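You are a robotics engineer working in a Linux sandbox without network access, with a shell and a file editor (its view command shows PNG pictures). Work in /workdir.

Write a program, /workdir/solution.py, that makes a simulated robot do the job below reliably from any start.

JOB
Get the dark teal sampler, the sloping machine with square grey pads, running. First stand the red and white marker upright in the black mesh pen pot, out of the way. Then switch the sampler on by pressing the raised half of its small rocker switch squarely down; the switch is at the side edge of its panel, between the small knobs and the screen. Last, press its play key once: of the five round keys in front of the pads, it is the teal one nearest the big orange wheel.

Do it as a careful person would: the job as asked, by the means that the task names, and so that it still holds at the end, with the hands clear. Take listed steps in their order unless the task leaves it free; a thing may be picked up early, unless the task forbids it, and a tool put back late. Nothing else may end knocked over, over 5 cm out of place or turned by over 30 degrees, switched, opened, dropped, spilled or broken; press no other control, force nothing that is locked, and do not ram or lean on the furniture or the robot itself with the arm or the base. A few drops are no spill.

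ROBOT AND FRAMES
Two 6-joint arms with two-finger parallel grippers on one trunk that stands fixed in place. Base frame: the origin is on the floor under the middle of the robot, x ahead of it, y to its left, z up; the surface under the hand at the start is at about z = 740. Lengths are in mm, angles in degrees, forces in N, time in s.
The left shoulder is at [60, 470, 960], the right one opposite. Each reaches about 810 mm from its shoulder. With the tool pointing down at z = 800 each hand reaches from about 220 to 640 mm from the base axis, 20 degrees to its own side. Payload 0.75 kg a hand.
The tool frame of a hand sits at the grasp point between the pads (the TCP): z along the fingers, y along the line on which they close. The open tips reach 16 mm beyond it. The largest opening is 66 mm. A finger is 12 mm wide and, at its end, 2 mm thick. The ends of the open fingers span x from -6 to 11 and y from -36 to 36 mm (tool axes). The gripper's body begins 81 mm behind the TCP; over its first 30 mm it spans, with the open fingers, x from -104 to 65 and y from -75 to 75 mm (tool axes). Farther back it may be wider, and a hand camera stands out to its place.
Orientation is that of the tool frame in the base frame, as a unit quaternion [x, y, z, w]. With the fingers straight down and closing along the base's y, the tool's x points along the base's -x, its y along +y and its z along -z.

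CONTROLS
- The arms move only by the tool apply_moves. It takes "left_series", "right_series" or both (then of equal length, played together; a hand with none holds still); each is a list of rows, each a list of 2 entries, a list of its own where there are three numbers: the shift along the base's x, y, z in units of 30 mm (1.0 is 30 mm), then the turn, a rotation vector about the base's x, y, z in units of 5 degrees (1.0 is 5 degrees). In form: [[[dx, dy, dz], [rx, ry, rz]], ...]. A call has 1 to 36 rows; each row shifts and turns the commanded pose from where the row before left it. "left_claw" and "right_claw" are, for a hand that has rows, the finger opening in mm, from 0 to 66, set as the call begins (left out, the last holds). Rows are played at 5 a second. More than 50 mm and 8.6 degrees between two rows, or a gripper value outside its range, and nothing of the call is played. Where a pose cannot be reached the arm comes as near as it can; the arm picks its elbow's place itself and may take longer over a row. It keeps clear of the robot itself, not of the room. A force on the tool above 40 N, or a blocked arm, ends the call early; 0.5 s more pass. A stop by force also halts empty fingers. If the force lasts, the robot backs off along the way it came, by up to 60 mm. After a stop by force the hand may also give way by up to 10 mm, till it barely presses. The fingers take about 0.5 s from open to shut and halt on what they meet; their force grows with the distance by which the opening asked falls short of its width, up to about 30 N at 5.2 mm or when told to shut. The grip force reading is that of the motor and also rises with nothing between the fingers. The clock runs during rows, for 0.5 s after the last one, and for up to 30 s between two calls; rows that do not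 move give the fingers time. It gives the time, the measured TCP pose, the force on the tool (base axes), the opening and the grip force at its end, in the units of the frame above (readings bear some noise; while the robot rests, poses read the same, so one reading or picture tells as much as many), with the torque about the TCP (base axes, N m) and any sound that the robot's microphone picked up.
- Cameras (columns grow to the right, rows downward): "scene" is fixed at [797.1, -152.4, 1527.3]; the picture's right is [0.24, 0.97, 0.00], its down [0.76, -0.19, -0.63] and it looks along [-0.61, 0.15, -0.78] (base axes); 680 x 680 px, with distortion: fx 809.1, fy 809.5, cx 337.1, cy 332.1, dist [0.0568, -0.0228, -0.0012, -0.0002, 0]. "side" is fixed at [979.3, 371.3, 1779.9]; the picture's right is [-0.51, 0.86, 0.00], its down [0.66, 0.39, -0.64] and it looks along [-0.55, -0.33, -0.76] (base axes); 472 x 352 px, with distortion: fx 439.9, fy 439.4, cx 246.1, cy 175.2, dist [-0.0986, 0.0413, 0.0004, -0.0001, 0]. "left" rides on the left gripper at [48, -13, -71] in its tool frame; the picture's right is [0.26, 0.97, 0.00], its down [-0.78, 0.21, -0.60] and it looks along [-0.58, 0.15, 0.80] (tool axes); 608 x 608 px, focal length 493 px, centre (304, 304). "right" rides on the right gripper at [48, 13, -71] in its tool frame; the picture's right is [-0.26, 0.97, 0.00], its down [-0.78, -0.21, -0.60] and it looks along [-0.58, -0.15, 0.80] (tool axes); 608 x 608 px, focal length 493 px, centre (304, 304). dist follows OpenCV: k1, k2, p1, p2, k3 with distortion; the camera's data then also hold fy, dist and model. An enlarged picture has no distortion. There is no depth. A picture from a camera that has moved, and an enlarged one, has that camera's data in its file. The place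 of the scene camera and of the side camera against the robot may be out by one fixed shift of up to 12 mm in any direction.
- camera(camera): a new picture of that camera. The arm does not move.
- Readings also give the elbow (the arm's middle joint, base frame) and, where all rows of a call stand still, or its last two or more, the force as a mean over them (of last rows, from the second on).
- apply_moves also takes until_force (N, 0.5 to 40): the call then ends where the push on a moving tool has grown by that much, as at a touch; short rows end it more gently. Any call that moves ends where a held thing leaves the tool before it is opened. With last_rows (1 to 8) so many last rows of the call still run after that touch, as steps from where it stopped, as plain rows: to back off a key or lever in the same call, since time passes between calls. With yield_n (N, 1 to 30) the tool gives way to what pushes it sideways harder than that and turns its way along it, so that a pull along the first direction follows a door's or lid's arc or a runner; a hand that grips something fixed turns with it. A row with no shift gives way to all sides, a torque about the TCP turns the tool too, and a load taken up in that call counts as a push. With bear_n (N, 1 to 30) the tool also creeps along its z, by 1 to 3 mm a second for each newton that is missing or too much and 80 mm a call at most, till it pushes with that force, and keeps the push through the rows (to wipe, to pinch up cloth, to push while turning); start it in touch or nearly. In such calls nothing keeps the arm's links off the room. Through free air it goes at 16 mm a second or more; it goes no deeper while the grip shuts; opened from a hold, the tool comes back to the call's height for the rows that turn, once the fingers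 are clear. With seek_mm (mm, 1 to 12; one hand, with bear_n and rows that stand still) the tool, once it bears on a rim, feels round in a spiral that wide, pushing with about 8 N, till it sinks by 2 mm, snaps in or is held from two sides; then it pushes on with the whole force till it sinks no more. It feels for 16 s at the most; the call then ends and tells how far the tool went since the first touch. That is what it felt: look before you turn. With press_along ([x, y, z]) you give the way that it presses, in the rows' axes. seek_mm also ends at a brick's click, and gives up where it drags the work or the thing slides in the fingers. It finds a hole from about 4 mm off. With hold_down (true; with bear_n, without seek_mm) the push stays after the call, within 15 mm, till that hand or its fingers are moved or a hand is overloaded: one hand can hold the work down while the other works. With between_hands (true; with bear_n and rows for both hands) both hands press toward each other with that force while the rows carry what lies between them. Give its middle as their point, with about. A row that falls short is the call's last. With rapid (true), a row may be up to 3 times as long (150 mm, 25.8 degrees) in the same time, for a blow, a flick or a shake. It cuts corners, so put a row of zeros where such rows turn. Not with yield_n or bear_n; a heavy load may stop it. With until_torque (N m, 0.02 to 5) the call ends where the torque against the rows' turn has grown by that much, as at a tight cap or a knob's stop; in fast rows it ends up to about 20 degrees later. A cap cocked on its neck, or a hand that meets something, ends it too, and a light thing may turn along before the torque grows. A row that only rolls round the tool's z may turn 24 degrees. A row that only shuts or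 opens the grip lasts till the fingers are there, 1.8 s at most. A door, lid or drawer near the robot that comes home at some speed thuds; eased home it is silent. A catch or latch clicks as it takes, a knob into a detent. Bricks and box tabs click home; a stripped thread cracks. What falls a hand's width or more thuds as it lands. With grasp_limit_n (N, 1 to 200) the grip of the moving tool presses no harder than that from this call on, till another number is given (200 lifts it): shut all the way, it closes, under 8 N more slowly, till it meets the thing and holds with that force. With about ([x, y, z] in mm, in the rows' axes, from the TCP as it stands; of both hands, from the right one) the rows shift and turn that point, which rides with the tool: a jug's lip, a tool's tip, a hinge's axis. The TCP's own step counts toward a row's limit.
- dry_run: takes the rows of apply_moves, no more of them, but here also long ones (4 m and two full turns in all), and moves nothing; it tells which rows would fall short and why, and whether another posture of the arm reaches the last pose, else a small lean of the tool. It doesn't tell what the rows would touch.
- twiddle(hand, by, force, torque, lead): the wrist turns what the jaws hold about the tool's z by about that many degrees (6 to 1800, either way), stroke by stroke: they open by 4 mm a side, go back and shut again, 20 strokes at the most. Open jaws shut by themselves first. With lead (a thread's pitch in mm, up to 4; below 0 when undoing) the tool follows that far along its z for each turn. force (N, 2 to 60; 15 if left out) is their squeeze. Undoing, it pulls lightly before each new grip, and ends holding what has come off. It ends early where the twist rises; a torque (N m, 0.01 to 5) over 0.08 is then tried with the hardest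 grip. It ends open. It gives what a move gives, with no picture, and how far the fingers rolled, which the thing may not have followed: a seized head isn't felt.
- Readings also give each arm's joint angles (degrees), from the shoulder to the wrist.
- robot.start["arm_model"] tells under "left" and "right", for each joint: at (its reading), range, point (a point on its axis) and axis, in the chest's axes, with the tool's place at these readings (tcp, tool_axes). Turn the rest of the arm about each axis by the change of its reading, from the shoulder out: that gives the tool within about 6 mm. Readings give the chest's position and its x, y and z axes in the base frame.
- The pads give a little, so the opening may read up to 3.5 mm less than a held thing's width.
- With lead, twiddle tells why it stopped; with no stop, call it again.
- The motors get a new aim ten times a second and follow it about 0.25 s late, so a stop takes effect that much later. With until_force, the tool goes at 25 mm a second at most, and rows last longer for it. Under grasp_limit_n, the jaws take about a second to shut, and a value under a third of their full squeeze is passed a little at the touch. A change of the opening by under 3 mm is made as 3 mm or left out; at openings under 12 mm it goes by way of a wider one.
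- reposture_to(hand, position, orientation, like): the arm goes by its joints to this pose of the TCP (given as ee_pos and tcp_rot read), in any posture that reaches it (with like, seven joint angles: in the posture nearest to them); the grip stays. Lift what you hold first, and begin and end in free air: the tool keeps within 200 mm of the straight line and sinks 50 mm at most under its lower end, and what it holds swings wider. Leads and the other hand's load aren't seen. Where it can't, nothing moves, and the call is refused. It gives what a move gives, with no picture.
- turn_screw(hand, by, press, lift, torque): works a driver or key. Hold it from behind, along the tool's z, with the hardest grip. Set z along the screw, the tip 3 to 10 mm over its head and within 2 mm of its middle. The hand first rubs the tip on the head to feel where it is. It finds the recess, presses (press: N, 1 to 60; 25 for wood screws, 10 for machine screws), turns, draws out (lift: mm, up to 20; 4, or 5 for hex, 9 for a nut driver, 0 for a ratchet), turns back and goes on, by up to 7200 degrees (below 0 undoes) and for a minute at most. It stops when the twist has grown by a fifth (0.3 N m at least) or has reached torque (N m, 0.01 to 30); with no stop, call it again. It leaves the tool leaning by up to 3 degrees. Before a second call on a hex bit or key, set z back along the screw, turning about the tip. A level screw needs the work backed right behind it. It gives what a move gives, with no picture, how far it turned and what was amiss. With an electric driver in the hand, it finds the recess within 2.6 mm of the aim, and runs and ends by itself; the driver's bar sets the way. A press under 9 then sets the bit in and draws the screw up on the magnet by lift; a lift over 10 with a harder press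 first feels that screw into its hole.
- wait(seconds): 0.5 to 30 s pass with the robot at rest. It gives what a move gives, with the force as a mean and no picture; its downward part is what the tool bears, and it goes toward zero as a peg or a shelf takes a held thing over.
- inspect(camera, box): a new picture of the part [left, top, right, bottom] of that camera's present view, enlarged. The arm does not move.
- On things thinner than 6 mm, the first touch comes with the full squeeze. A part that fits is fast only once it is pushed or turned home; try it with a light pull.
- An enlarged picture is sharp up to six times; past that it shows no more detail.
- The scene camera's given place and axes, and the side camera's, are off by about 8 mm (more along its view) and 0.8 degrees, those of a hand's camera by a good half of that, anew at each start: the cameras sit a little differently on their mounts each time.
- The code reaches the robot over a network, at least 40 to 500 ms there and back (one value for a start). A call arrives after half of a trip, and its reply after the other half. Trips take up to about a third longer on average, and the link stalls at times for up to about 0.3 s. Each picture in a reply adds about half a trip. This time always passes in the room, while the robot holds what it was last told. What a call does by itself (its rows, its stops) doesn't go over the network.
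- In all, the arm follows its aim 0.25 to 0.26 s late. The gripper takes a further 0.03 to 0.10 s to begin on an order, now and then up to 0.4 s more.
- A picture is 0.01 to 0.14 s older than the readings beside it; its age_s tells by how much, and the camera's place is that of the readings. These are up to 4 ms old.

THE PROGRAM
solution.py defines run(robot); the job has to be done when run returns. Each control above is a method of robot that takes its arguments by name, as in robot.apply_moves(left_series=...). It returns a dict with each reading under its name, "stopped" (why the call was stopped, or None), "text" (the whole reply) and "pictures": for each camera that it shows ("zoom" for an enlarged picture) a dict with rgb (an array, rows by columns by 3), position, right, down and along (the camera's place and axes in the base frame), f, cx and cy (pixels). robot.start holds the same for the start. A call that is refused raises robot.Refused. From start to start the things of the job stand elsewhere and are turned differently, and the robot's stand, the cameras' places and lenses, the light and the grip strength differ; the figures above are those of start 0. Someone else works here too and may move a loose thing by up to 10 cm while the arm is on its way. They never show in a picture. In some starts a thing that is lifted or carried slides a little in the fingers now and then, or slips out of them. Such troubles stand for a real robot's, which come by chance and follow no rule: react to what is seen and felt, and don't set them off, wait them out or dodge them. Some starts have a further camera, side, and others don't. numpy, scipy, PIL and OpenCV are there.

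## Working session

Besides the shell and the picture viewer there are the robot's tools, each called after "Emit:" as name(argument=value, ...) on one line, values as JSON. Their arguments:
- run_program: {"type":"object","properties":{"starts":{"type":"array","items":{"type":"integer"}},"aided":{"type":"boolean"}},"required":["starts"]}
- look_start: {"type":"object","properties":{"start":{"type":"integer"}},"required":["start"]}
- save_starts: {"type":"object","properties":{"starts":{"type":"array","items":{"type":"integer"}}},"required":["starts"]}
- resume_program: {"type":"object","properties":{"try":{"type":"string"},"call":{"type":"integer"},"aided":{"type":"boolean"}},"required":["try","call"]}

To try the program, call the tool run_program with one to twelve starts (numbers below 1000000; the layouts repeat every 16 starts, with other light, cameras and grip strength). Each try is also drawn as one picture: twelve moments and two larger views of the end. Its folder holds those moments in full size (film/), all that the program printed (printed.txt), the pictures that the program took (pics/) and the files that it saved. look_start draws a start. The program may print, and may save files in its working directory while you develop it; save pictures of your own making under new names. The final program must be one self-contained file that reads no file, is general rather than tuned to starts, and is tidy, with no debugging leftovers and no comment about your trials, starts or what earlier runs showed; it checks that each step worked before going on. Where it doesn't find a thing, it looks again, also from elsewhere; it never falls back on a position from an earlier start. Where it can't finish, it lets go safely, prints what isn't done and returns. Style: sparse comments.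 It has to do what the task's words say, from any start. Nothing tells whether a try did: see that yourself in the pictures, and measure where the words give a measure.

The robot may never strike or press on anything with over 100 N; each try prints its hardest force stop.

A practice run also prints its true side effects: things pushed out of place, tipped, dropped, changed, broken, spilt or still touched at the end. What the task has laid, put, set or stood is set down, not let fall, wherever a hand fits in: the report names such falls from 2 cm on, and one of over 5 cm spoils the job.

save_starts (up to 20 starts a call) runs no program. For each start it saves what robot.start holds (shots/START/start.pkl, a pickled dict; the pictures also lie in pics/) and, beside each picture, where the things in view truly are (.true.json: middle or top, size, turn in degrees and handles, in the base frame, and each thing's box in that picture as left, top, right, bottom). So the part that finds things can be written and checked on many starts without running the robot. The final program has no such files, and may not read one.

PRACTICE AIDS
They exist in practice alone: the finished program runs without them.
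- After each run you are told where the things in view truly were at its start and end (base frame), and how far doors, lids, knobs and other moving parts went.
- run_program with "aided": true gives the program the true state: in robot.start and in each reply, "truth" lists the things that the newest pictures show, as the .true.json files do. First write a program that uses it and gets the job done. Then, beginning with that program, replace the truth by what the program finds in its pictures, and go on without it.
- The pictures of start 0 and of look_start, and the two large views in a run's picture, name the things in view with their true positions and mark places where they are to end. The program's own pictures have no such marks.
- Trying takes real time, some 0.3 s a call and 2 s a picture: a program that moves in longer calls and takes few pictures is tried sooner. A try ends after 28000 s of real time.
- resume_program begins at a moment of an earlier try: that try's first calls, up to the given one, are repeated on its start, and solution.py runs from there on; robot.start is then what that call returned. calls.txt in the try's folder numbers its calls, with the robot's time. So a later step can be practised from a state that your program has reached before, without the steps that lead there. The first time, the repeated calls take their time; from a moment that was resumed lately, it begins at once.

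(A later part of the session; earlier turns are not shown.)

```bash
cd /workdir && cat src/30_things.py src/40_arm.py
```

```text
# ---------------------------------------------------------------- loose things

def table_grid(step, z):
    x, y = np.meshgrid(np.arange(130, 760, step), np.arange(-650, 650, step), indexing="ij")
    return np.stack([x, y, np.full(x.shape, z)], -1).astype(float)


def patches(view, mask, z, step, least):
    """The mask's connected patches as points on a level plane, of at least that area."""
    grid = table_grid(step, z)
    flat = (view.at(mask, grid) > 0.5).astype(np.uint8)
    flat = cv2.morphologyEx(flat, cv2.MORPH_CLOSE, np.ones((4, 4), np.uint8), anchor=(1, 1))
    count, labels, stats, _ = cv2.connectedComponentsWithStats(flat)
    return [grid[labels == i] for i in range(1, count) if stats[i, 4] * step ** 2 >= least]


def find_marker(view, table):
    """Centre and capward direction of the marker where it lies whole in view, else None."""
    reds = [p for p in patches(view, view.red(), table + MARKER_RADIUS, 1.5, 50) if len(p) < 1100]
    best, best_misfit = None, np.inf
    for cap, tail in product(reds, reds):
        apart = cap.mean(0) - tail.mean(0)
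        if len(cap) < max(1.3 * len(tail), 180) or not 85 < np.linalg.norm(apart) < 128:
            continue
        axis = unit(apart)
        across = np.cross(UP, axis)
        top, collar = np.percentile(cap @ axis, (99, 1))
        bottom = np.percentile(tail @ axis, 2)
        centre = cap.mean(0) + axis * ((top + bottom) / 2 - cap.mean(0) @ axis)
        barrel = view.at(view.colour, centre + np.arange(-45, 10, 4)[:, None] * axis)
        lid = view.at(view.colour, cap)
        white = np.nan_to_num(barrel[:, 1] / np.nanmedian(lid[:, 1])) > 1.7
        misfit = max(abs(top - bottom - MARKER_LENGTH) / 20, abs(top - collar - 48) / 16,
                     abs(np.std(cap @ across) - 5.5) / 4)
        if white.mean() > 0.7 and misfit < min(1, best_misfit):
            best, best_misfit = (centre, axis), misfit
    return best


def cap_hints(view, table):
    """Places of red patches about as large as the marker's cap."""
    return [p.mean(0) for p in patches(view, view.red(), table + MARKER_RADIUS, 1.5, 300) if len(p) < 800]


def find_glasses(view, table):
    """Places of all yellow patches that could be a glass of juice."""
    return [patch.mean(0) for patch in patches(view, view.yellow(), table + 45, 3, 2500) if len(patch) < 1600]


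def pot_score(view, places):
    """How much a dark rim over a dark base, with see-through mesh between, shows at each place."""
    ring = heading(np.arange(28) * np.pi / 14)
    rim = places[:, None] + (POT_HEIGHT - 1.5) * UP
    inner, wire, outer = (view.at(view.tone, rim + r * ring) for r in (33, 38.5, 44))
    base, around = (view.at(view.tone, places[:, None] + 3 * UP + r * ring) for r in (27, 44))
    edge = np.nan_to_num(np.clip(outer - wire, -0.3, 0.4)).mean(1) / 0.4
    mesh = np.nan_to_num(np.clip(np.minimum(inner, outer) - wire, 0, 0.25)).mean(1) / 0.25
    dark = np.nan_to_num(np.clip(around - base, -0.3, 0.5)).mean(1) / 0.5
    return np.cbrt(edge.clip(0) * mesh * dark.clip(0))


def find_pot(view, table, near=None, within=130):
    """Foot of the pot's axis and the score of that place."""
    places = table_grid(4, table).reshape(-1, 3)
    if near is not None:
        places = places[np.linalg.norm((places - near)[:, :2], axis=1) < within]
    places = places[view.at(view.tone, places) < np.percentile(view.tone, 85) - 0.3]
    if not len(places):
        return None, 0.0
    rough = places[np.argsort(-pot_score(view, places))[:40]]
    fine = np.array([(x, y, 0) for x in range(-3, 4) for y in range(-3, 4)])
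    places = (rough[:, None] + fine).reshape(-1, 3)
    score = pot_score(view, places)
    return places[score.argmax()], float(score.max())


# ---------------------------------------------------------------- desk and arms

class Desk:
    """What is known of the sampler and of the tall things near it."""

    def __init__(self):
        self.table = TABLE_GUESS
        self.origin = self.axes = self.yaw = self.pot = None
        self.glasses = []

    def set_sampler(self, origin, yaw):
        self.origin, self.yaw, self.axes = origin, yaw, panel_axes(yaw)
        self.table = origin[2] - PANEL_HEIGHT

    def on_panel(self, point):
        return self.origin + self.axes @ point

    def room(self, points):
        """The least gap between these points and anything solid."""
        height = points[:, 2] - self.table
        gaps = [height, np.maximum(points[:, 0] - STAND_FRONT, points[:, 2] - STAND_TOP)]
        cylinders = [(glass, GLASS_RADIUS + 15, GLASS_HEIGHT) for glass in self.glasses]
        if self.pot is not None:
            cylinders.append((self.pot, POT_RADIUS, POT_HEIGHT))
        for foot, radius, top in cylinders:
            gaps.append(np.maximum(np.linalg.norm((points - foot)[:, :2], axis=1) - radius, height - top))
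        if self.origin is not None:
            local = (points - self.origin) @ self.axes
            for low, high, rise in SAMPLER_SOLIDS:
                sheared = local - rise * local[:, :1] * UP
                gaps.append(np.maximum(low - local, sheared - high).max(1))
        return np.min(gaps)


def both_fingers(points, opening):
    points = points + [0, opening / 2, 0]
    return np.r_[points, points * [1, -1, 1]]


def between(start, end, step):
    """Evenly spaced points after start and up to end, no coordinate changing by more than step."""
    return np.linspace(start, end, 1 + max(1, int(np.ceil(np.max(np.abs(end - start) / step)))))[1:]


class Arm:
    """One arm and its camera. Postures are true joint angles: the readings plus their offsets."""

    LEVERS = np.array([600, 600, 450, 200, 250, 150])
    ERROR_SPREAD = np.r_[[2.5 * DEG] * 6, [0.7 * DEG] * 3, [5.0] * 3]

    def __init__(self, robot, side, desk):
        self.robot, self.side, self.desk = robot, side, desk
        start = robot.start
        model, view = start["arm_model"][side], View(start["pictures"][side])
        chest, trunk = np.array(start["chest position"]), np.transpose(start["chest axes"])
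        self.jointed = [low < high for low, high in model["range"]]
        self.zero, self.limits = (np.array(model[key])[self.jointed] * DEG for key in ("at", "range"))
        self.spins = unit(np.array(model["axis"])[self.jointed] @ trunk.T)
        self.pivots = np.array(model["point"])[self.jointed] @ trunk.T + chest
        self.shoulder = self.pivots[1]
        position = chest + trunk @ model["tcp"]
        axes = Rotation.from_matrix(trunk @ np.transpose(model["tool_axes"])).as_matrix()
        self.tool = position, axes
        self.mount = (view.position - position) @ axes, axes.T @ view.axes
        self.errors = np.zeros(12)  # joint offsets, then the turn and shift of the camera
        self.sightings, self.finger_marks = [], None
        self.read, self.aim, self.anchored = self.zero, self.zero, False
        self.claw = self.opening = start[side + "_opening"]
        self.clicks = 0
        # Per joint, the aim leads the reading by a sag and by friction in the sense of its last move.
        self.lag = np.array([(0, 0.17), (-1.7, 1.3), (-0.3, 0.4), (0, 0.15), (0, 0.17), (0, 0.18)]) * DEG
        self.doubt = np.array([np.diag([0.5, 0.25]) ** 2 * band ** 2 for band in self.lag[:, 1]])
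        self.sense = np.zeros(6)

    @property
    def posture(self):
        return self.read + self.errors[:6]

    def chain(self, q):
        """Position and axes of the tool, and each joint's point and axis."""
        turn, shift, pivots, spins = np.eye(3), np.zeros(3), [], []
        for pivot, spin, angle in zip(self.pivots, self.spins, q - self.zero):
            pivots.append(turn @ pivot + shift)
            spins.append(turn @ spin)
            turn = turn @ rot(spin * angle)
            shift = pivots[-1] - turn @ pivot
        return turn @ self.tool[0] + shift, turn @ self.tool[1], np.array(pivots), np.array(spins)

    def pose(self, q=None):
        return self.chain(self.posture if q is None else q)[:2]

    def invert(self, position, axes, q):
        for _ in range(40):
            at, turned, pivots, spins = self.chain(q)
            miss = np.r_[position - at, 200 * rotvec(axes @ turned.T)]
            if miss @ miss < 1e-4:
                return q
            slope = np.c_[np.cross(spins, at - pivots), 200 * spins]
            step = np.linalg.solve(slope @ slope.T + 2 * np.eye(6), slope @ miss)
            q = q + step * min(1, 0.4 / np.abs(step).max())
        return None

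    def solve(self, position, axes):
        """The elbow-up posture for a pose, if it keeps off the joints' limits and straight positions."""
        wrist = position + axes @ self.tool[1].T @ (self.pivots[4] - self.tool[0])
        longest = np.linalg.norm(self.pivots[2] - self.shoulder) + np.linalg.norm(self.pivots[4] - self.pivots[2])
        q = self.invert(position, axes, self.zero) if np.linalg.norm(wrist - self.shoulder) < longest else None
        if q is None:
            return None
        if np.sin(q[4]) < 0:
            q = q * [1, 1, 1, 1, -1, 1] + [0, 0, 0, np.pi, 0, np.pi]
        q = (q + np.pi) % (2 * np.pi) - np.pi
        low, high = self.limits.T + [[5 * DEG], [-5 * DEG]] + self.errors[:6]
        return q if (q > low).all() and (q < high).all() and q[2] > 32 * DEG and q[4] > 14 * DEG else None

    def clearance(self, q, opening, extra=np.zeros((0, 3))):
        """The hand's least gap to the desk and to its own arm; the fingertips count only as extra points."""
        position, axes, pivots, _ = self.chain(q)
        local = np.r_[HAND, both_fingers(FINGER_SHANK, opening), extra]
        points = position + local @ axes.T
        column = np.linalg.norm((points - self.shoulder)[:, :2], axis=1).min() - 130
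        front, back = points[local[:, 2] > -134] - pivots[4], unit(pivots[2] - pivots[4])
        forearm = front - np.maximum(front @ back, 0)[:, None] * back
        return min(self.desk.room(points), column, 3 * (np.linalg.norm(forearm, axis=1).min() - 35))

    def route(self, start, goal, opening, load=np.zeros((0, 3))):
        """Gap and postures of a way between two postures, lifted at the shoulder as far as needed."""
        extra = np.r_[both_fingers(FINGER_TIP, opening), load]
        enough = min(30, *(self.clearance(q, opening, extra) - 3 for q in (start, goal)))
        best = -np.inf, None
        for lift in np.outer([0, 4, 8, 14, 22, 32], [0, -DEG, 0, 0, 0, 0]):
            corners = [start, start + lift, goal + lift, goal] if lift.any() else [start, goal]
            path = np.concatenate([between(a, b, np.minimum(26 / self.LEVERS, 5.5 * DEG))
                                   for a, b in zip(corners, corners[1:])])
            gap = min(self.clearance(q, opening, extra) for q in path)
            best = max(best, (gap, path), key=lambda way: way[0])
            if gap >= enough:
                break
        return best

    def take(self, reply):
        """Keep the readings of a reply, and tell why the call was stopped, if it was."""
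        rough = np.array(reply[self.side + "_joint angles"])[self.jointed] * DEG
        axes = Rotation.from_quat(reply[self.side + "_tcp_rot"]).as_matrix()
        fine = self.invert(np.array(reply[self.side + "_ee_pos"]), axes, rough)
        self.read = rough if fine is None else fine
        self.opening = reply[self.side + "_opening"]
        self.clicks += sum(line.count("click") for line in reply["text"].splitlines() if line.startswith("heard"))
        return reply["stopped"]

    def play(self, rows, **options):
        return self.take(self.robot.apply_moves(**{self.side + "_series": rows, self.side + "_claw": self.claw}, **options))

    def grip(self, opening):
        self.claw = float(opening)
        self.play([[[0, 0, 0], [0, 0, 0]]] * 4)

    def anchor(self):
        """Rows only shift the commanded pose, so in free air set it to a known one."""
        position, axes = self.pose(self.read + self.lags(self.read, 0))
        like = np.zeros(len(self.jointed))
        like[self.jointed] = self.read / DEG
        aim = self.read + self.lags(self.read, 0)
        try:
            stopped = self.take(self.robot.reposture_to(hand=self.side, position=position.tolist(), like=like.tolist(),
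                                                        orientation=Rotation.from_matrix(axes).as_quat().tolist()))
        except self.robot.Refused:
            return
        self.aim, self.sense, self.anchored = aim, np.zeros(6), not stopped

    def lag_weights(self, q, sense):
        """The shoulder's sag and friction grow with the reach."""
        load = np.ones(6)
        load[1] = np.linalg.norm((self.chain(q)[2][4] - self.shoulder)[:2]) / 600
        return np.c_[load, load * sense]

    def lags(self, q, sense):
        return (self.lag * self.lag_weights(q, sense)).sum(1)

    def learn_lag(self, moved):
        for j, weights in enumerate(self.lag_weights(self.read, self.sense)):
            size = self.lag[j, 1]
            self.doubt[j] += np.diag([0.3, 0.1]) ** 2 * size ** 2 * min(0.15 + moved / 150, 1.5)
            if abs(self.sense[j]) == 1:
                spread = self.doubt[j] @ weights
                gain = spread / (weights @ spread + (0.05 * size + 0.12 * DEG) ** 2)
                self.lag[j] += gain * (self.aim[j] - self.read[j] - weights @ self.lag[j])
                self.lag[j, 1] = max(self.lag[j, 1], 0.08 * DEG)
                self.doubt[j] -= np.outer(gain, spread)

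    def follow(self, path, free=True, **options):
        """Play a list of postures and tell why it was stopped, if it was. Free moves refine the lag."""
        aims, before, last = [self.aim], self.read, self.posture
        for q in path:
            self.sense, last = np.clip(self.sense + (q - last) / (0.15 * DEG), -1, 1), q
            aim = q - self.errors[:6] + self.lags(q, self.sense)
            (p, a), (p_next, a_next) = self.pose(aims[-1]), self.pose(aim)
            parts = max(np.linalg.norm(p_next - p) / 42, np.linalg.norm(rotvec(a_next @ a.T)) / (7.5 * DEG))
            aims += list(np.linspace(aims[-1], aim, 2 + int(parts))[1:])
        aims.append(aims[-1])
        poses = [self.pose(aim) for aim in aims]
        rows = [[((p_next - p) / 30).tolist(), (rotvec(a_next @ a.T) / (5 * DEG)).tolist()]
                for (p, a), (p_next, a_next) in zip(poses, poses[1:])]
        for first in range(0, len(rows), 36):
            stopped = self.play(rows[first:first + 36], **options)
            if stopped:
                # A stop leaves the aim on the path, about as far along as the tool has got.
                played = aims[first:first + 37]
                passed = np.concatenate([np.linspace(a, b, 12) for a, b in zip(played, played[1:])])
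                self.aim = passed[np.linalg.norm((passed - self.read) * self.LEVERS, axis=1).argmin()]
                self.anchored = False
                return stopped
        self.aim = aims[-1]
        if free and self.anchored:
            self.learn_lag(np.abs(self.read - before) @ self.LEVERS)
        return None

    def travel(self, goal, load=np.zeros((0, 3))):
        for _ in range(4):
            if not self.anchored:
                self.anchor()
            gap, path = self.route(self.posture, goal, self.claw, load)
            if gap < 0:
                raise Unfinished(f"the {self.side} arm has no free way")
            stopped = self.follow(path)
            if not stopped or (len(load) and self.opening < 12):
                return
        raise Unfinished(f"the {self.side} arm is held up: {stopped}")

    def line(self, position, axes, step=15, **options):
        """Move the tool straight to a pose."""
        path, (start, turned) = [self.posture], self.pose()
        turn = rotvec(axes @ turned.T)
        count = 1 + int(max(np.linalg.norm(position - start) / step, np.linalg.norm(turn) / (4 * DEG)))
        for part in np.arange(1, count + 1) / count:
            path.append(self.invert(start + part * (position - start), rot(part * turn) @ turned, path[-1]))
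            if path[-1] is None:
                raise Unfinished(f"the {self.side} arm cannot reach so far")
        return self.follow(path[1:], **options)

    def settle(self, position, axes, slack, along=UP):
        """Repeat a straight move till the tool is within the slack across and along a direction."""
        for _ in range(7):
            self.line(position, axes)
            miss = self.pose()[0] - position
            if np.linalg.norm(np.cross(miss, along)) < slack[0] and abs(miss @ along) < slack[1]:
                return True
        return False

    def park(self):
        place = self.shoulder * [1, 0.95, 1] + [270, 0, 125]
        if np.linalg.norm(self.pose()[0] - place) > 70:
            self.travel(self.solve(place, frame(-UP, self.shoulder - place)))

    def camera(self, read, errors):
        position, axes = self.pose(read + errors[:6])
        return position + axes @ (self.mount[0] + errors[9:]), axes @ rot(errors[6:9]) @ self.mount[1]

    def look(self):
        """A picture from the hand, with the camera's place put right."""
        view = View(self.robot.camera(camera=self.side)["pictures"][self.side])
        axes = view.axes @ self.mount[1].T
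        read = self.invert(view.position - axes @ self.mount[0], axes, self.read)
        self.read = self.read if read is None else read
        view.position, view.axes = self.camera(self.read, self.errors)
        return view

    def viewpoints(self, target, distance):
        """Postures that show the target between the open fingers, each with its line of sight."""
        out = unit((target - self.shoulder) * [1, 1, 0])
        found = []
        for tilt, swing, roll in product((-25, 0, 20, 40, 58), (-22, 0, 22), range(-160, 161, 40)):
            axes = rot(np.cross(out, UP) * tilt * DEG) @ rot(out * swing * DEG) @ frame(-UP, -out) @ rot(roll * DEG * UP)
            sight = axes @ self.mount[1] @ unit([0, -0.17, 1])
            q = self.solve(target - distance * sight - axes @ self.mount[0], axes) if sight[2] < -0.5 else None
            if q is not None and q[2] > 40 * DEG and self.clearance(q, WIDE, both_fingers(FINGER_TIP, WIDE)) > 45:
                found.append((q, sight))
        return found

    def look_at(self, target, distance, seen_from=()):
        """Look steeply at a target, from a posture unlike those given; None if there is none."""
        def cost(viewpoint):
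            q, sight = viewpoint
            novelty = min([np.linalg.norm((q - other) * [1, 1.5, 1, 1.5, 1.5, 0.5]) for other in seen_from] + [1.6])
            return np.arccos(-sight[2]) + 0.15 * np.abs(q - self.posture).max() - novelty

        viewpoints = self.viewpoints(target, distance) or self.viewpoints(target, distance + 90)
        if not viewpoints:
            return None
        self.claw = WIDE
        self.travel(min(viewpoints, key=cost)[0])
        return self.look()

    def in_camera(self, points, errors):
        """Tool points in the camera's axes."""
        return (points - self.mount[0] - errors[9:]) @ rot(errors[6:9]) @ self.mount[1]

    def mark_fingers(self, view):
        """Find the outlines of the open fingertips against a bright ground."""
        part = np.linspace(0.1, 0.9, 9)[:, None]
        way = np.repeat(FINGER_EDGES[:, 1] - FINGER_EDGES[:, 0], 9, 0)
        line = np.repeat(FINGER_EDGES[:, 0], 9, 0) + np.tile(part, (3, 1)) * way
        points, ahead, inside = (both_fingers(p, self.opening) for p in (line, line + 0.01 * way, 0 * line + [2, 4, -4]))
        uv, ahead, inside = (view.pixels(self.in_camera(p, self.errors)) for p in (points, ahead, inside))
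        normal = unit(ahead - uv)[:, ::-1] * [1, -1]
        normal *= np.sign(((inside - uv) * normal).sum(1))[:, None]
        shifts = np.array(list(product(range(-90, 91, 2), repeat=2)))
        for finger in np.split(np.arange(len(uv)), 2):
            outer, inner = (sample(view.tone, uv[finger] + shifts[:, None] + d * normal[finger]) for d in (-4, 4))
            uv[finger] += shifts[np.nan_to_num(outer - inner).clip(-0.2, 0.6).sum(1).argmax()]
        offset, height = edge_steps(view.tone, uv, normal, 7)
        good = height > 0.25
        if good.reshape(6, 9).sum(1).min() >= 5:
            self.finger_marks = points[good], view.rays(uv + offset[:, None] * normal)[good] @ view.axes, normal[good]

    def misfits(self, errors, origin, yaw):
        """How badly these errors and this sampler pose explain all that the camera has seen."""
        parts = [errors / self.ERROR_SPREAD]
        if self.finger_marks:
            points, rays, normal = self.finger_marks
            local = self.in_camera(points, errors)
            parts.append(250 * ((local / local[:, 2:] - rays / rays[:, 2:])[:, :2] * normal).sum(1))
        for read, turn, shift, middle in self.sightings:
            position, axes = self.camera(read, errors)
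            local = turn @ middle + shift
            parts.append((position + axes @ local - origin - panel_axes(yaw) @ middle) / (0.002 * np.linalg.norm(local)))
            parts.append(rotvec(axes @ turn @ panel_axes(yaw).T) / (0.2 * DEG))
        return np.concatenate(parts)
```

```bash
cd /workdir && cat src/50_job.py dev/e3.py dev/spy.py dev/fake.py dev/lg.py dev/pics.py
```

```text
# ---------------------------------------------------------------- the job

class Job:
    def __init__(self, robot):
        self.robot, self.desk = robot, Desk()
        self.arms = [Arm(robot, side, self.desk) for side in ("left", "right")]
        self.fixed = [name for name in robot.start["pictures"] if name not in ("left", "right")]

    def fixed_view(self, name):
        return View(self.robot.camera(camera=name)["pictures"][name])

    def lookouts(self):
        """Ever more views of the desk: from the fixed cameras, then from each hand high above it."""
        for arm in self.arms:
            arm.park()
        for name in self.fixed:
            yield self.fixed_view(name)

    def find_sampler(self):
        first = (View(self.robot.start["pictures"][name]) for name in self.fixed + ["right", "left"])
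        for view in chain(first, self.lookouts()):
            found = find_panel(view, self.desk.table)
            if found:
                axes, origin = view.axes @ found[0], view.position + view.axes @ found[1]
                origin += (origin - view.position) * (TABLE_GUESS + PANEL_HEIGHT - origin[2]) / (origin - view.position)[2]
                self.desk.set_sampler(origin, np.arctan2(axes[1, 0], axes[0, 0]))
                return
        raise Unfinished("the sampler was not found")

    def refit(self):
        """Fit the errors of both arms and the sampler's pose to all sightings."""
        arms = [arm for arm in self.arms if arm.sightings]

        def misfits(x):
            parts = [arm.misfits(errors, x[:3], x[3]) for arm, errors in zip(arms, x[4:].reshape(-1, 12))]
            return np.r_[np.concatenate(parts), (x[2] - PANEL_HEIGHT - TABLE_GUESS) / 10]

        guess = np.concatenate([self.desk.origin, [self.desk.yaw]] + [arm.errors for arm in arms])
        scale = np.concatenate([[10, 10, 10, DEG]] + [arm.ERROR_SPREAD for arm in arms])
        x = least_squares(misfits, guess, x_scale=scale, loss="soft_l1", f_scale=2, max_nfev=40).x
        self.desk.set_sampler(x[:3], x[3])
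        for arm, errors in zip(arms, x[4:].reshape(-1, 12)):
            arm.errors = errors

    def sight_panel(self, arm, view):
        """Add a hand's view of the panel to the calibration, if it shows the panel where it can be."""
        found = view and find_panel(view, self.desk.table)
        if not found:
            return False
        turn, shift, middle = found
        miss = np.linalg.norm(view.position + view.axes @ (turn @ middle + shift) - self.desk.on_panel(middle))
        if miss > (15 if len(arm.sightings) > 3 else 110):
            return False
        arm.sightings.append((arm.read, *found))
        self.refit()
        return True

    def use(self, arm):
        """Make way for an arm, and calibrate it if that is still to do."""
        for other in self.arms:
            if other is not arm:
                other.park()
        if not arm.sightings:
            self.sight_panel(arm, arm.look())
        tried = [sighting[0] for sighting in arm.sightings]
        while len(arm.sightings) < 4:
            if len(tried) > 9:
                raise Unfinished(f"the {arm.side} camera does not get the sampler's panel in view")
            self.sight_panel(arm, arm.look_at(self.desk.on_panel(PANEL_MIDDLE), 290, tried))
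            tried.append(arm.posture)
        for spot in product((330, 390), (-170, 0, -300, 120)):
            if arm.finger_marks:
                return
            view = arm.look_at(np.r_[spot, self.desk.table], 220)
            if view:
                arm.mark_fingers(view)
                self.refit()
        if not arm.finger_marks:
            raise Unfinished(f"the {arm.side} camera does not make out its fingertips")

    def press_plan(self, point, arms):
        """Arm, tool axes, opening and touching point for the most upright press that clears the panel.

        The fingers are shut, or open so that one presses and the other stands beyond the side cheek.
        """
        normal, target = self.desk.axes[:, 2], self.desk.on_panel(point)
        best, least = None, np.inf
        for tilt, arm, swing, roll, finger in product(range(0, 46, 3), arms, (0, 15, -15, 30, -30, 40, -40),
                                                      (0, 25, -25, 50, -50), (0, 1, -1)):
            cost = tilt + 10 * abs(finger) + 0.03 * (abs(swing) + abs(roll)) + 3 * (arm.finger_marks is None)
            if cost >= least:
                continue
            out = rot(swing * DEG * UP) @ unit((target - arm.shoulder) * [1, 1, 0])
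            axes = frame(rot(np.cross(out, UP) * tilt * DEG) @ -normal, -out) @ rot(roll * DEG * UP)
            tip = FINGER_TIP.mean(0) * [1, finger, 1] + [0, finger * WIDE / 2, 0]
            tip += np.clip(-normal @ axes / 0.4, -1, 1) * [4.8, 1.1 if finger else 2.2, 0]
            opening, pressed = WIDE * abs(finger), target - 3 * normal - axes @ tip
            q = arm.solve(pressed, axes)
            if q is None or arm.solve(pressed + 50 * normal, axes) is None:
                continue
            idle = (FINGER_TIP + [0, WIDE / 2, 0]) * [1, -finger, 1] if finger else np.zeros((0, 3))
            gap = arm.clearance(q, opening, idle)
            cost += 1.5 * max(10 - gap, 0)
            if gap > 3 and cost < least:
                best, least = (arm, axes, opening, tip), cost
        if best is None:
            raise Unfinished("no hand can get at it")
        return best

    def press(self, point, depth):
        """One brisk push along the panel's normal, to that depth under the point; tells the clicks heard."""
        arm = self.press_plan(point, self.arms)[0]
        self.use(arm)
        arm, axes, opening, tip = self.press_plan(point, [arm])
        normal = self.desk.axes[:, 2]

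        def above(height):
            return self.desk.on_panel(point + height * UP) - axes @ tip

        arm.claw = opening
        arm.travel(arm.solve(above(50), axes))
        arm.clicks = 0
        if arm.settle(above(22), axes, (2.5, 5), normal) and arm.settle(above(7), axes, (1.6, 2.5), normal):
            down = [arm.invert(above(h), axes, arm.posture) for h in (0, -depth, -depth, -depth, 12, 30)]
            arm.follow(down, free=False)
        arm.line(above(50), axes)
        return arm


def raw(arm, aims):
    aims = [arm.aim] + list(aims)
    poses = [arm.pose(a) for a in aims]
    rows = [[((b - a) / 30).tolist(), (rotvec(B @ A.T) / (5 * DEG)).tolist()] for (a, A), (b, B) in zip(poses, poses[1:])]
    arm.clicks = 0
    st = arm.play(rows); arm.aim = aims[-1]
    if st: arm.anchored = False
    return '%d%s' % (arm.clicks, '!' if st else '')


def run(robot):
    job = Job(robot)
    job.find_sampler()
    arm = job.arms[1]
    job.use(arm)
    desk = job.desk; n = desk.axes[:, 2]; target = desk.on_panel(PLAY_KEY)
    out = unit((target - arm.shoulder) * [1, 1, 0]); E = np.eye(6)
    for tilt, lean, finger in ((15, 25, 1), (0, 25, 1), (15, 25, 0), (-15, 25, 1), (15, -25, -1), (28, 15, 1)):
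        axes = frame(rot(np.cross(out, UP) * tilt * DEG) @ -n, -out) @ rot([lean * DEG, 0, 0])
        tip = FINGER_TIP.mean(0) * [1, finger, 1] + [0, finger * WIDE / 2, 0]
        tip += np.clip(-n @ axes / 0.2, -1, 1) * [4.8, 1.1 if finger else 2.2, 0]
        at = lambda h: desk.on_panel(PLAY_KEY + h * UP) - axes @ tip
        where = lambda: (arm.pose()[0] + arm.pose()[1] @ tip - target) @ desk.axes
        if arm.solve(at(0), axes) is None or arm.solve(at(50), axes) is None: print('no', tilt, lean); continue
        arm.claw = WIDE * abs(finger)
        arm.travel(arm.solve(at(50), axes))
        res = []
        for rep in range(9):
            if not arm.anchored: arm.anchor()
            arm.line(at(18), axes); arm.line(at(7), axes)
            p0 = where(); P, R = arm.pose()
            v = (1, 1, 3)[rep % 3]
            path = lambda hs: [arm.invert(P + n * (h - p0[2]), R, arm.posture) for h in hs]
            arm.clicks = 0; st = arm.follow(path(between(p0[2:], np.array([-5.5]), v)[:, 0]), free=False); d = '%d%s' % (arm.clicks, '!' if st else ''); p1 = where()
            if rep % 2:
                arm.clicks = 0; arm.follow(path([2, 6, 10, 14]), free=False); u = 'L%d' % arm.clicks
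            else:
                back = (arm.lags(arm.posture, -1) - arm.lags(arm.posture, 1)) * E[1]
                u = 'S' + raw(arm, np.linspace(arm.aim, arm.aim + back - 2 * DEG * E[1], 10)[1:]); arm.sense[1] = -1
            p2 = where(); arm.clicks = 0
            res.append('%s%s+%s' % ('f' * (v > 1), d, u)); say('press', tilt, lean, finger, res[-1], p0, p1, p2)
        print(tilt, lean, finger, *res)
        arm.line(at(50), axes)


import pickle as _pickle, time as _time, traceback as _tb
np.set_printoptions(suppress=True, precision=1, linewidth=200)
class Spy:
    echo = False
    def __init__(s, robot):
        s._r = robot; s.start = robot.start; s.Refused = robot.Refused; s.log = []; s.clock = 0; s.last = robot.start
        s._keep('start', {}, robot.start)
    def _keep(s, name, args, d):
        e = dict(d)
        if 'pictures' in e:
            e['pictures'] = {c: dict(p, rgb=cv2.imencode('.png', np.asarray(p['rgb']))[1]) for c, p in e['pictures'].items()}
        s.log.append((name, args, e))
        if 'clock' in d: s.clock = d['clock']
        if 'left_ee_pos' in d: s.last = d
        if 'truth' in d: s.truth = d['truth']
    def __getattr__(s, name):
        f = getattr(s._r, name)
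        def g(**args):
            d = f(**args); s._keep(name, args, d)
            if name == 'apply_moves':
                extra = [l for l in d['text'].split('\n') if not l.startswith(('left', 'right', 'chest', 'clock'))]
                if extra: say('reply', [x[:130] for x in extra])
            return d
        return g
    def save(s): _pickle.dump(s.log, open('log.pkl', 'wb'))
SPY = None
NOTES = []
def say(*a):
    NOTES.append(' '.join(str(x) for x in ('#%d' % len(SPY.log), 't=%.0f' % SPY.clock) + a))
    if getattr(SPY, 'echo', False): print(NOTES[-1])
def wrap(cls, name, after):
    f = getattr(cls, name)
    def g(self, *a, **k):
        r = f(self, *a, **k); after(self, r, *a, **k); return r
    setattr(cls, name, g)
def _refit(j, r):
    for a in j.arms:
        if a.sightings:
            m = a.misfits(a.errors, j.desk.origin, j.desk.yaw); n = 6 * len(a.sightings)
            say('fit', a.side, len(a.sightings), 'dq', a.errors[:6] / DEG, 'mnt', a.errors[6:9] / DEG, a.errors[9:], 'org', j.desk.origin, '%.1f' % (j.desk.yaw / DEG),
                'res', np.abs(m[-n:]).reshape(-1, 6).max(1), 'fing %.2f' % (np.sqrt((m[12:-n] ** 2).mean()) if a.finger_marks else -1))
wrap(Job, 'refit', _refit)
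wrap(Job, 'sight_panel', lambda j, r, a, v: r or say('NO PANEL', a.side))
wrap(Arm, 'mark_fingers', lambda a, r, v: say('fingers', a.side, a.finger_marks and len(a.finger_marks[0])))
wrap(Arm, 'line', lambda a, r, p, R, *x, **k: say('line', a.side[0], p, 'miss', a.pose()[0] - p, rotvec(a.pose()[1] @ R.T) / DEG, 'F', SPY.last[a.side + '_force'], 'op', a.opening, r or ''))
wrap(Arm, 'travel', lambda a, r, q, *x, **k: say('travel', a.side[0], q / DEG, 'at', a.pose()[0], 'miss', a.pose()[0] - a.pose(q)[0], 'band', (a.lag[:, 1] / DEG * 10).round(), 'bias', (a.lag[:, 0] / DEG * 10).round()))
wrap(Arm, 'anchor', lambda a, r: say('anchor', a.side, a.anchored, 'aim-read', (a.aim - a.read) / DEG * 10))
def _pp(j, r, p, arms):
    a, R, op, tip = r; z = R[:, 2] @ j.desk.axes; SPY.tip = a, tip, j.desk
    say('press plan', a.side, 'tilt %.0f az %.0f' % (np.arccos(-z[2]) / DEG, np.arctan2(z[1], z[0]) / DEG), op, tip)
wrap(Job, 'press_plan', _pp)
def _fol(a, r, path, *x, **k):
    SPY.log[-1][2]['arm'] = dict(side=a.side, aim=a.aim.copy(), read=a.read.copy(), sense=a.sense.copy(), stopped=r, free=k.get('free', True))
wrap(Arm, 'follow', _fol)
_run = run
def run(robot):
    global SPY
    SPY = robot if isinstance(robot, Spy) else Spy(robot)
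    t0 = _time.process_time()
    try:
        _run(SPY)
    except Exception:
        print(_tb.format_exc()); say(_tb.format_exc())
    finally:
        print('calls', len(SPY.log), 'pics', sum(n in ('camera', 'inspect') for n, a, e in SPY.log), 'cpu %.0f' % (_time.process_time() - t0))
        if not getattr(SPY, 'echo', False):
            SPY.save(); open('notes.txt', 'w').write('\n'.join(NOTES) + '\n')
# kinematic stand-in: catches plain bugs before a real run
import sys,pickle; sys.path.insert(0,'/workdir/dev')
import numpy as np
from cam import load
G={}; exec(open('/workdir/solution.py').read(),G); globals().update({k:v for k,v in G.items() if not k.startswith('__')})
class R:
    class Refused(Exception): pass
r=R(); r.start=load(int(sys.argv[1]))
G['SPY']=Spy(r); G['SPY'].echo=True
job=Job(r); job.find_sampler(); print(job.desk.origin,job.desk.yaw/DEG)
import time
for p in(ROCKER,PLAY_KEY):
    t=time.time(); arm,axes,tip=next(job.press_plans(p)); q=arm.solve(job.desk.on_panel(p)-axes@tip,axes); print(arm.side,q/DEG,np.arccos(-axes[2,2])/DEG,tip,arm.clearance(q,0),time.time()-t)
for arm in job.arms:
    t=time.time(); V=arm.viewpoints(job.desk.on_panel(PANEL_MIDDLE),290); print(arm.side,len(V),time.time()-t,[round(np.arccos(-s[2])/DEG) for q,s in V])
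    place = arm.shoulder * [1, 0.95, 1] + [270, 0, 125]; q=arm.solve(place, frame(-UP, arm.shoulder - place)); print(q/DEG, arm.route(arm.posture,q,66)[0],arm.clearance(q,66))
import sys,pickle,glob; sys.path.insert(0,'/workdir/dev')
for f in sorted(glob.glob('/workdir/src/*.py')): exec(open(f).read())
np.set_printoptions(suppress=True,precision=2,linewidth=220)
def loadlog(run):
    L=pickle.load(open(f'/workdir/runs/{run}/log.pkl','rb'))
    for n,a,e in L:
        for p in e.get('pictures',{}).values(): p['rgb']=cv2.imdecode(p['rgb'],1)
    return L
class Stub:
    def __init__(s,L): s.start=L[0][2]
def arms(L):
    d=Desk(); return {h:Arm(Stub(L),h,d) for h in('left','right')}
def torque(a,e):
    p,R,P,S=a.chain(e['arm']['read']); h=a.side
    return np.cross(S,p-P)@np.array(e[h+'_force'])/1000+S@np.array(e[h+'_moment'])
import sys,glob,cv2; sys.path.insert(0,'/workdir/dev')
from montage import mont
run,pat,cols,size=sys.argv[1],sys.argv[2],int(sys.argv[3]),int(sys.argv[4])
F=sorted(glob.glob(f'/workdir/runs/{run}/pics/*{pat}.png'))
if len(sys.argv)>5: F=eval('F['+sys.argv[5]+']') if ':' in sys.argv[5] else [F[int(i)] for i in sys.argv[5].split(',')]
ims=[]
for f in F:
    im=cv2.resize(cv2.imread(f),(size,size),interpolation=cv2.INTER_AREA); cv2.putText(im,f.split('/')[-1][:-4],(5,18),0,0.55,(0,255,0),1); ims.append(im)
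cv2.imwrite('/workdir/view/a.png',mont(ims,cols)); print(len(ims))
```

View /workdir/start0/pics/000_scene.png

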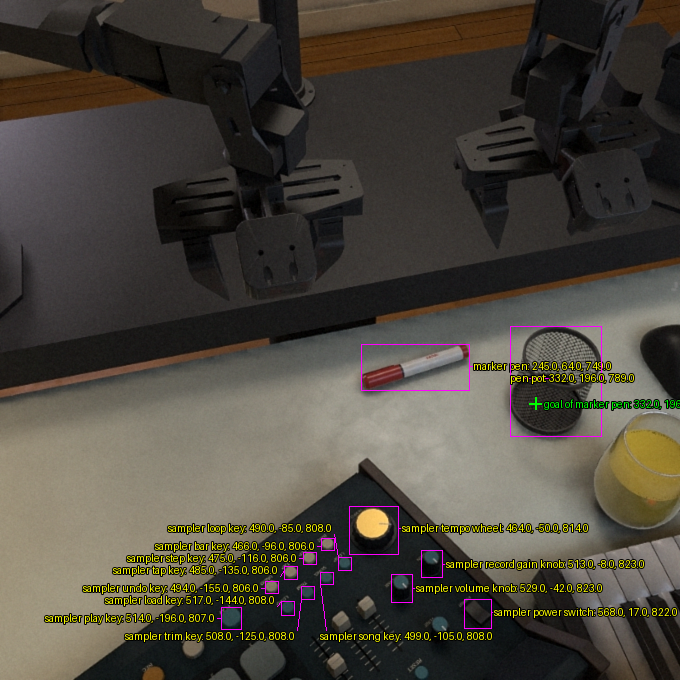

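```bash
cd /workdir && ls runs && wc -l dev/*.py && cat dev/x4.py dev/truth.py dev/cam.py | head -150; cat shots/0/pics/*scene*.true.json | head -c 2500
```

```text
002_start4
004_start0
005_start0
005_start16
006_start0
007_start1
008_start0
009_start0
009_start7
010_start0
010_start9
011_start0
012_start0
013_start0
014_start0
015_start0
016_start0
017_start0
017_start9
018_start0
019_start0
019_start9
020_start0
020_start3
   28 dev/ba.py
   31 dev/cam.py
   14 dev/e1.py
   19 dev/e2.py
   45 dev/e3.py
   25 dev/err.py
   21 dev/err2.py
   16 dev/fake.py
   43 dev/fing.py
   29 dev/kin.py
    2 dev/lag.py
   15 dev/lg.py
   21 dev/montage.py
  114 dev/panel.py
    9 dev/pics.py
    8 dev/show.py
   69 dev/spy.py
   12 dev/t1.py
   21 dev/t2.py
   21 dev/t3.py
   18 dev/truth.py
   29 dev/x1.py
   36 dev/x2.py
   29 dev/x3.py
   24 dev/x4.py
   40 dev/xlib.py
  739 total
def run(robot):
    x=X(robot)
    D=toolR([0,0,-1],[-1,0,0])
    x.go('left',[330,400,1100],D)
    K=Kin(robot.start,'right'); h='right'
    out=unit([508,487,0]); t=np.radians(36); R=toolR(out*np.sin(t)-[0,0,np.cos(t)],-out)
    x.go(h,[450,-100,1000],R,claw=0); x.go(h,[540,-10,930],R)
    print(robot.dry_run(right_series=[[[1,0,0],[0,0,0]],[[10,0,0],[0,0,0]]])['text'])
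    q0,_=K.ik(*x.cmd[h],jq(x.last,h)); 
    sg=np.array([1,-1,1,1,1,1])
    for a in list(np.arange(.5,4.1,.5))+list(np.arange(3.5,-3.1,-.5))+[-3,-3,-3,0,2,0,.3,.6,.9,1.2,1.5,1.8,2.1]:
        q=q0+np.radians(a)*sg; p,Rr,_,_=K.fk(q); x.go(h,p,Rr,tag='sw')
        qq,_=K.ik(*x.pose(h),q)
        print('%5.1f'%a,np.degrees((qq-q0)*sg).round(2),np.degrees((q-qq)).round(2))
    x.last=robot.wait(seconds=5); print(np.degrees((K.ik(*x.pose(h),q)[0]-q0)*sg).round(2))
    x.go(h,[380,-200,950],D); x.go(h,[330,-200,800],D)
    for k in range(2):
        d=x.go(h,[330,-200,720],D,step=5,until_force=8,tag='touch'); print(d['stopped'],'|',[l for l in d['text'].split('\n') if not l.startswith(('left','chest'))], x.pose(h)[0], 'truth' in d)
        d=x.go(h,x.cmd[h][0],D,tag='still'); print(x.pose(h)[0],d['right_force'])
        for i in range(3):
            d=x.go(h,x.cmd[h][0]+[0,0,10],D,tag='up'); print(x.pose(h)[0],d['right_force'])
        x.cmd[h]=(np.array([330,-200,x.pose(h)[0][2]]),D)
    d=robot.reposture_to(hand=h,position=[330,-200,900],orientation=[0,1,0,0]); print(d['clock'],d['right_ee_pos'],d['right_tcp_rot'],d['text'][:200])
    x.save()
import json,glob,pickle,numpy as np
def truth(s):
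    T={}
    for f in glob.glob(f'/workdir/shots/{s}/pics/*.true.json'):
        for t in json.load(open(f))['things']:
            n=t['name']+('_top' if 'top' in t else '')
            T[n]=t
    return T
if __name__=='__main__':
    names=set()
    for s in range(16):
        T=truth(s); names|=set(T)
        d=pickle.load(open(f'shots/{s}/start.pkl','rb'))
        m=T.get('marker pen');p=T.get('pen pot');sw=T.get('sampler power switch');k=T.get('sampler play key');w=T.get('sampler tempo wheel')
        print(s,'M',m and (m['centre'],m['yaw'],m['size']),'P',p and (p['centre'],p['size']))
        print('    SW',sw and (sw['centre'],sw['handles'],sw['axis'],sw['now']),'K',k and (k['handles'],k['axis']),'W',w and w['handles'])
        print('    L',d['left_ee_pos'],d['left_opening'],'R',d['right_ee_pos'],d['right_opening'],d['chest position'],d['arm_model']['left']['point'][1])
    print(names)
import numpy as np,cv2,pickle,json
def K(p): return np.array([[p['f'],0,p['cx']],[0,p.get('fy',p['f']),p['cy']],[0,0,1.]])
def Rw(p):
    R=np.array([p['right'],p['down'],p['along']],float).T
    u,_,v=np.linalg.svd(R); return u@v
def proj(p,X):
    X=np.atleast_2d(np.asarray(X,float)); c=(X-np.array(p['position']))@Rw(p)
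    return cv2.projectPoints(c,np.zeros(3),np.zeros(3),K(p),np.array(p.get('dist',np.zeros(5)),float))[0].reshape(-1,2)
def ray(p,uv):
    uv=np.asarray(uv,float).reshape(-1,1,2)
    n=cv2.undistortPoints(uv,K(p),np.array(p.get('dist',np.zeros(5)),float)).reshape(-1,2)
    d=np.c_[n,np.ones(len(n))]@Rw(p).T
    return d/np.linalg.norm(d,axis=1)[:,None]
def onz(p,uv,z):
    d=ray(p,uv);o=np.array(p['position']);return o+d*((z-o[2])/d[:,2])[:,None]
def ortho(p,z,x0=0,x1=900,y0=-650,y1=650,s=1.0):
    xs=np.arange(x1,x0,-1/s);ys=np.arange(y1,y0,-1/s)
    X,Y=np.meshgrid(xs,ys,indexing='ij')
    P=np.stack([X,Y,np.full_like(X,z)],-1).reshape(-1,3)
    c=(P-np.array(p['position']))@Rw(p)
    n=c[:,:2]/c[:,2:]
    k=np.array(p.get('dist',np.zeros(5)));r2=(n**2).sum(1)
    m=n*(1+k[0]*r2+k[1]*r2**2)[:,None]
    uv=m*[p['f'],p.get('fy',p['f'])]+[p['cx'],p['cy']]
    uv[(c[:,2]<=0)|(r2>1.2)]=-10
    uv=uv.reshape(X.shape+(2,)).astype(np.float32)
    return cv2.remap(p['rgb'],uv[...,0],uv[...,1],cv2.INTER_LINEAR)
def load(s): return pickle.load(open(f'/workdir/shots/{s}/start.pkl','rb'))
def bgr(im,g=1.0):
    im=np.ascontiguousarray(im[:,:,::-1])
    return (255*(im/255.)**g).astype(np.uint8) if g!=1 else im
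{"time_s": 0.0, "things": [{"name": "marker pen", "centre": [245.0, 64.0, 749.0], "size": [135.0, 20.0, 18.0], "yaw": -83.0, "tilt": 0, "foot_top_z": [740.0, 758.0], "box": [361, 344, 469, 390]}, {"name": "pen pot", "top": [332.0, 196.0, 744.0], "size": [55.0, 55.0], "yaw": 130.0}, {"name": "sampler power switch", "centre": [568.0, 17.0, 822.0], "handles": [[567.0, 16.0, 825.0]], "moves": "turns", "axis": [-0.42, 0.91, 0.0], "pivot": [568.0, 17.0, 820.0], "now": -12.0, "shut_open": [-12.0, 12.0], "box": [464, 599, 491, 628]}, {"name": "sampler play key", "centre": [514.0, -196.0, 807.0], "handles": [[514.0, -196.0, 809.0]], "moves": "slides", "axis": [0.09, 0.04, -1.0], "now": -0.0, "shut_open": [0.0, 2.0], "box": [221, 607, 241, 629]}, {"name": "sampler tempo wheel", "centre": [464.0, -50.0, 814.0], "handles": [[464.0, -50.0, 816.0]], "moves": "turns", "axis": [0.09, 0.04, -1.0], "pivot": [465.0, -50.0, 806.0], "now": 90.0, "shut_open": [0.0, 270.0], "box": [349, 506, 398, 554]}, {"name": "pen pot", "centre": [332.0, 196.0, 789.0], "size": [80.0, 80.0, 98.0], "yaw": 130.0, "tilt": 0, "foot_top_z": [740.0, 838.0], "box": [510, 326, 601, 436]}, {"name": "sampler bar key", "centre": [466.0, -96.0, 806.0], "handles": [[466.0, -96.0, 807.0]], "moves": "slides", "axis": [0.09, 0.04, -1.0], "now": -0.0, "shut_open": [0.0, 2.0], "box": [321, 538, 334, 550]}, {"name": "sampler step key", "centre": [475.0, -116.0, 806.0], "handles": [[475.0, -116.0, 807.0]], "moves": "slides", "axis": [0.09, 0.04, -1.0], "now": -0.0, "shut_open": [0.0, 2.0], "box": [303, 552, 316, 564]}, {"name": "sampler tap key", "centre": [485.0, -135.0, 806.0], "handles": [[484.0, -136.0, 807.0]], "moves": "slides", "axis": [0.09, 0.04, -1.0], "now": -0.0, "shut_open": [0.0, 2.0], "box": [284, 566, 297, 579]},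 {"name": "sampler loop key", "centre": [490.0, -85.0, 808.0], "handles": [[489.0, -85.0, 810.0]], "moves": "slides", "axis": [0.09, 0.04, -1.0], "now": -0.0, "shut_open": [0.0, 2.0], "box": [338, 557, 351, 570]}, {"name": "sampler song key", "centre": [499.0, -105.0, 808.0], "handles": [[499.0, -105.0, 810.0]], "moves": "slides", "axis": [0.09, 0.04, -1.0], "now": -0.0, "shut_open": [0.0, 2.0], "box": [320, 572, 333, 584]}, {"name": "sampler undo key", "centre": [494.0, -155.0, 806.0], "handles": [[494.0, -155.0, 807.0]], "moves": "slides", "axis": [0.09, 0.04, -1.0], "now": -0.0, "shut_open": [0.0, 2.0], "box": [265, 581, 278, 593]}, {"name": "sampler trim key", "centre": [508.0, -125.0,
```

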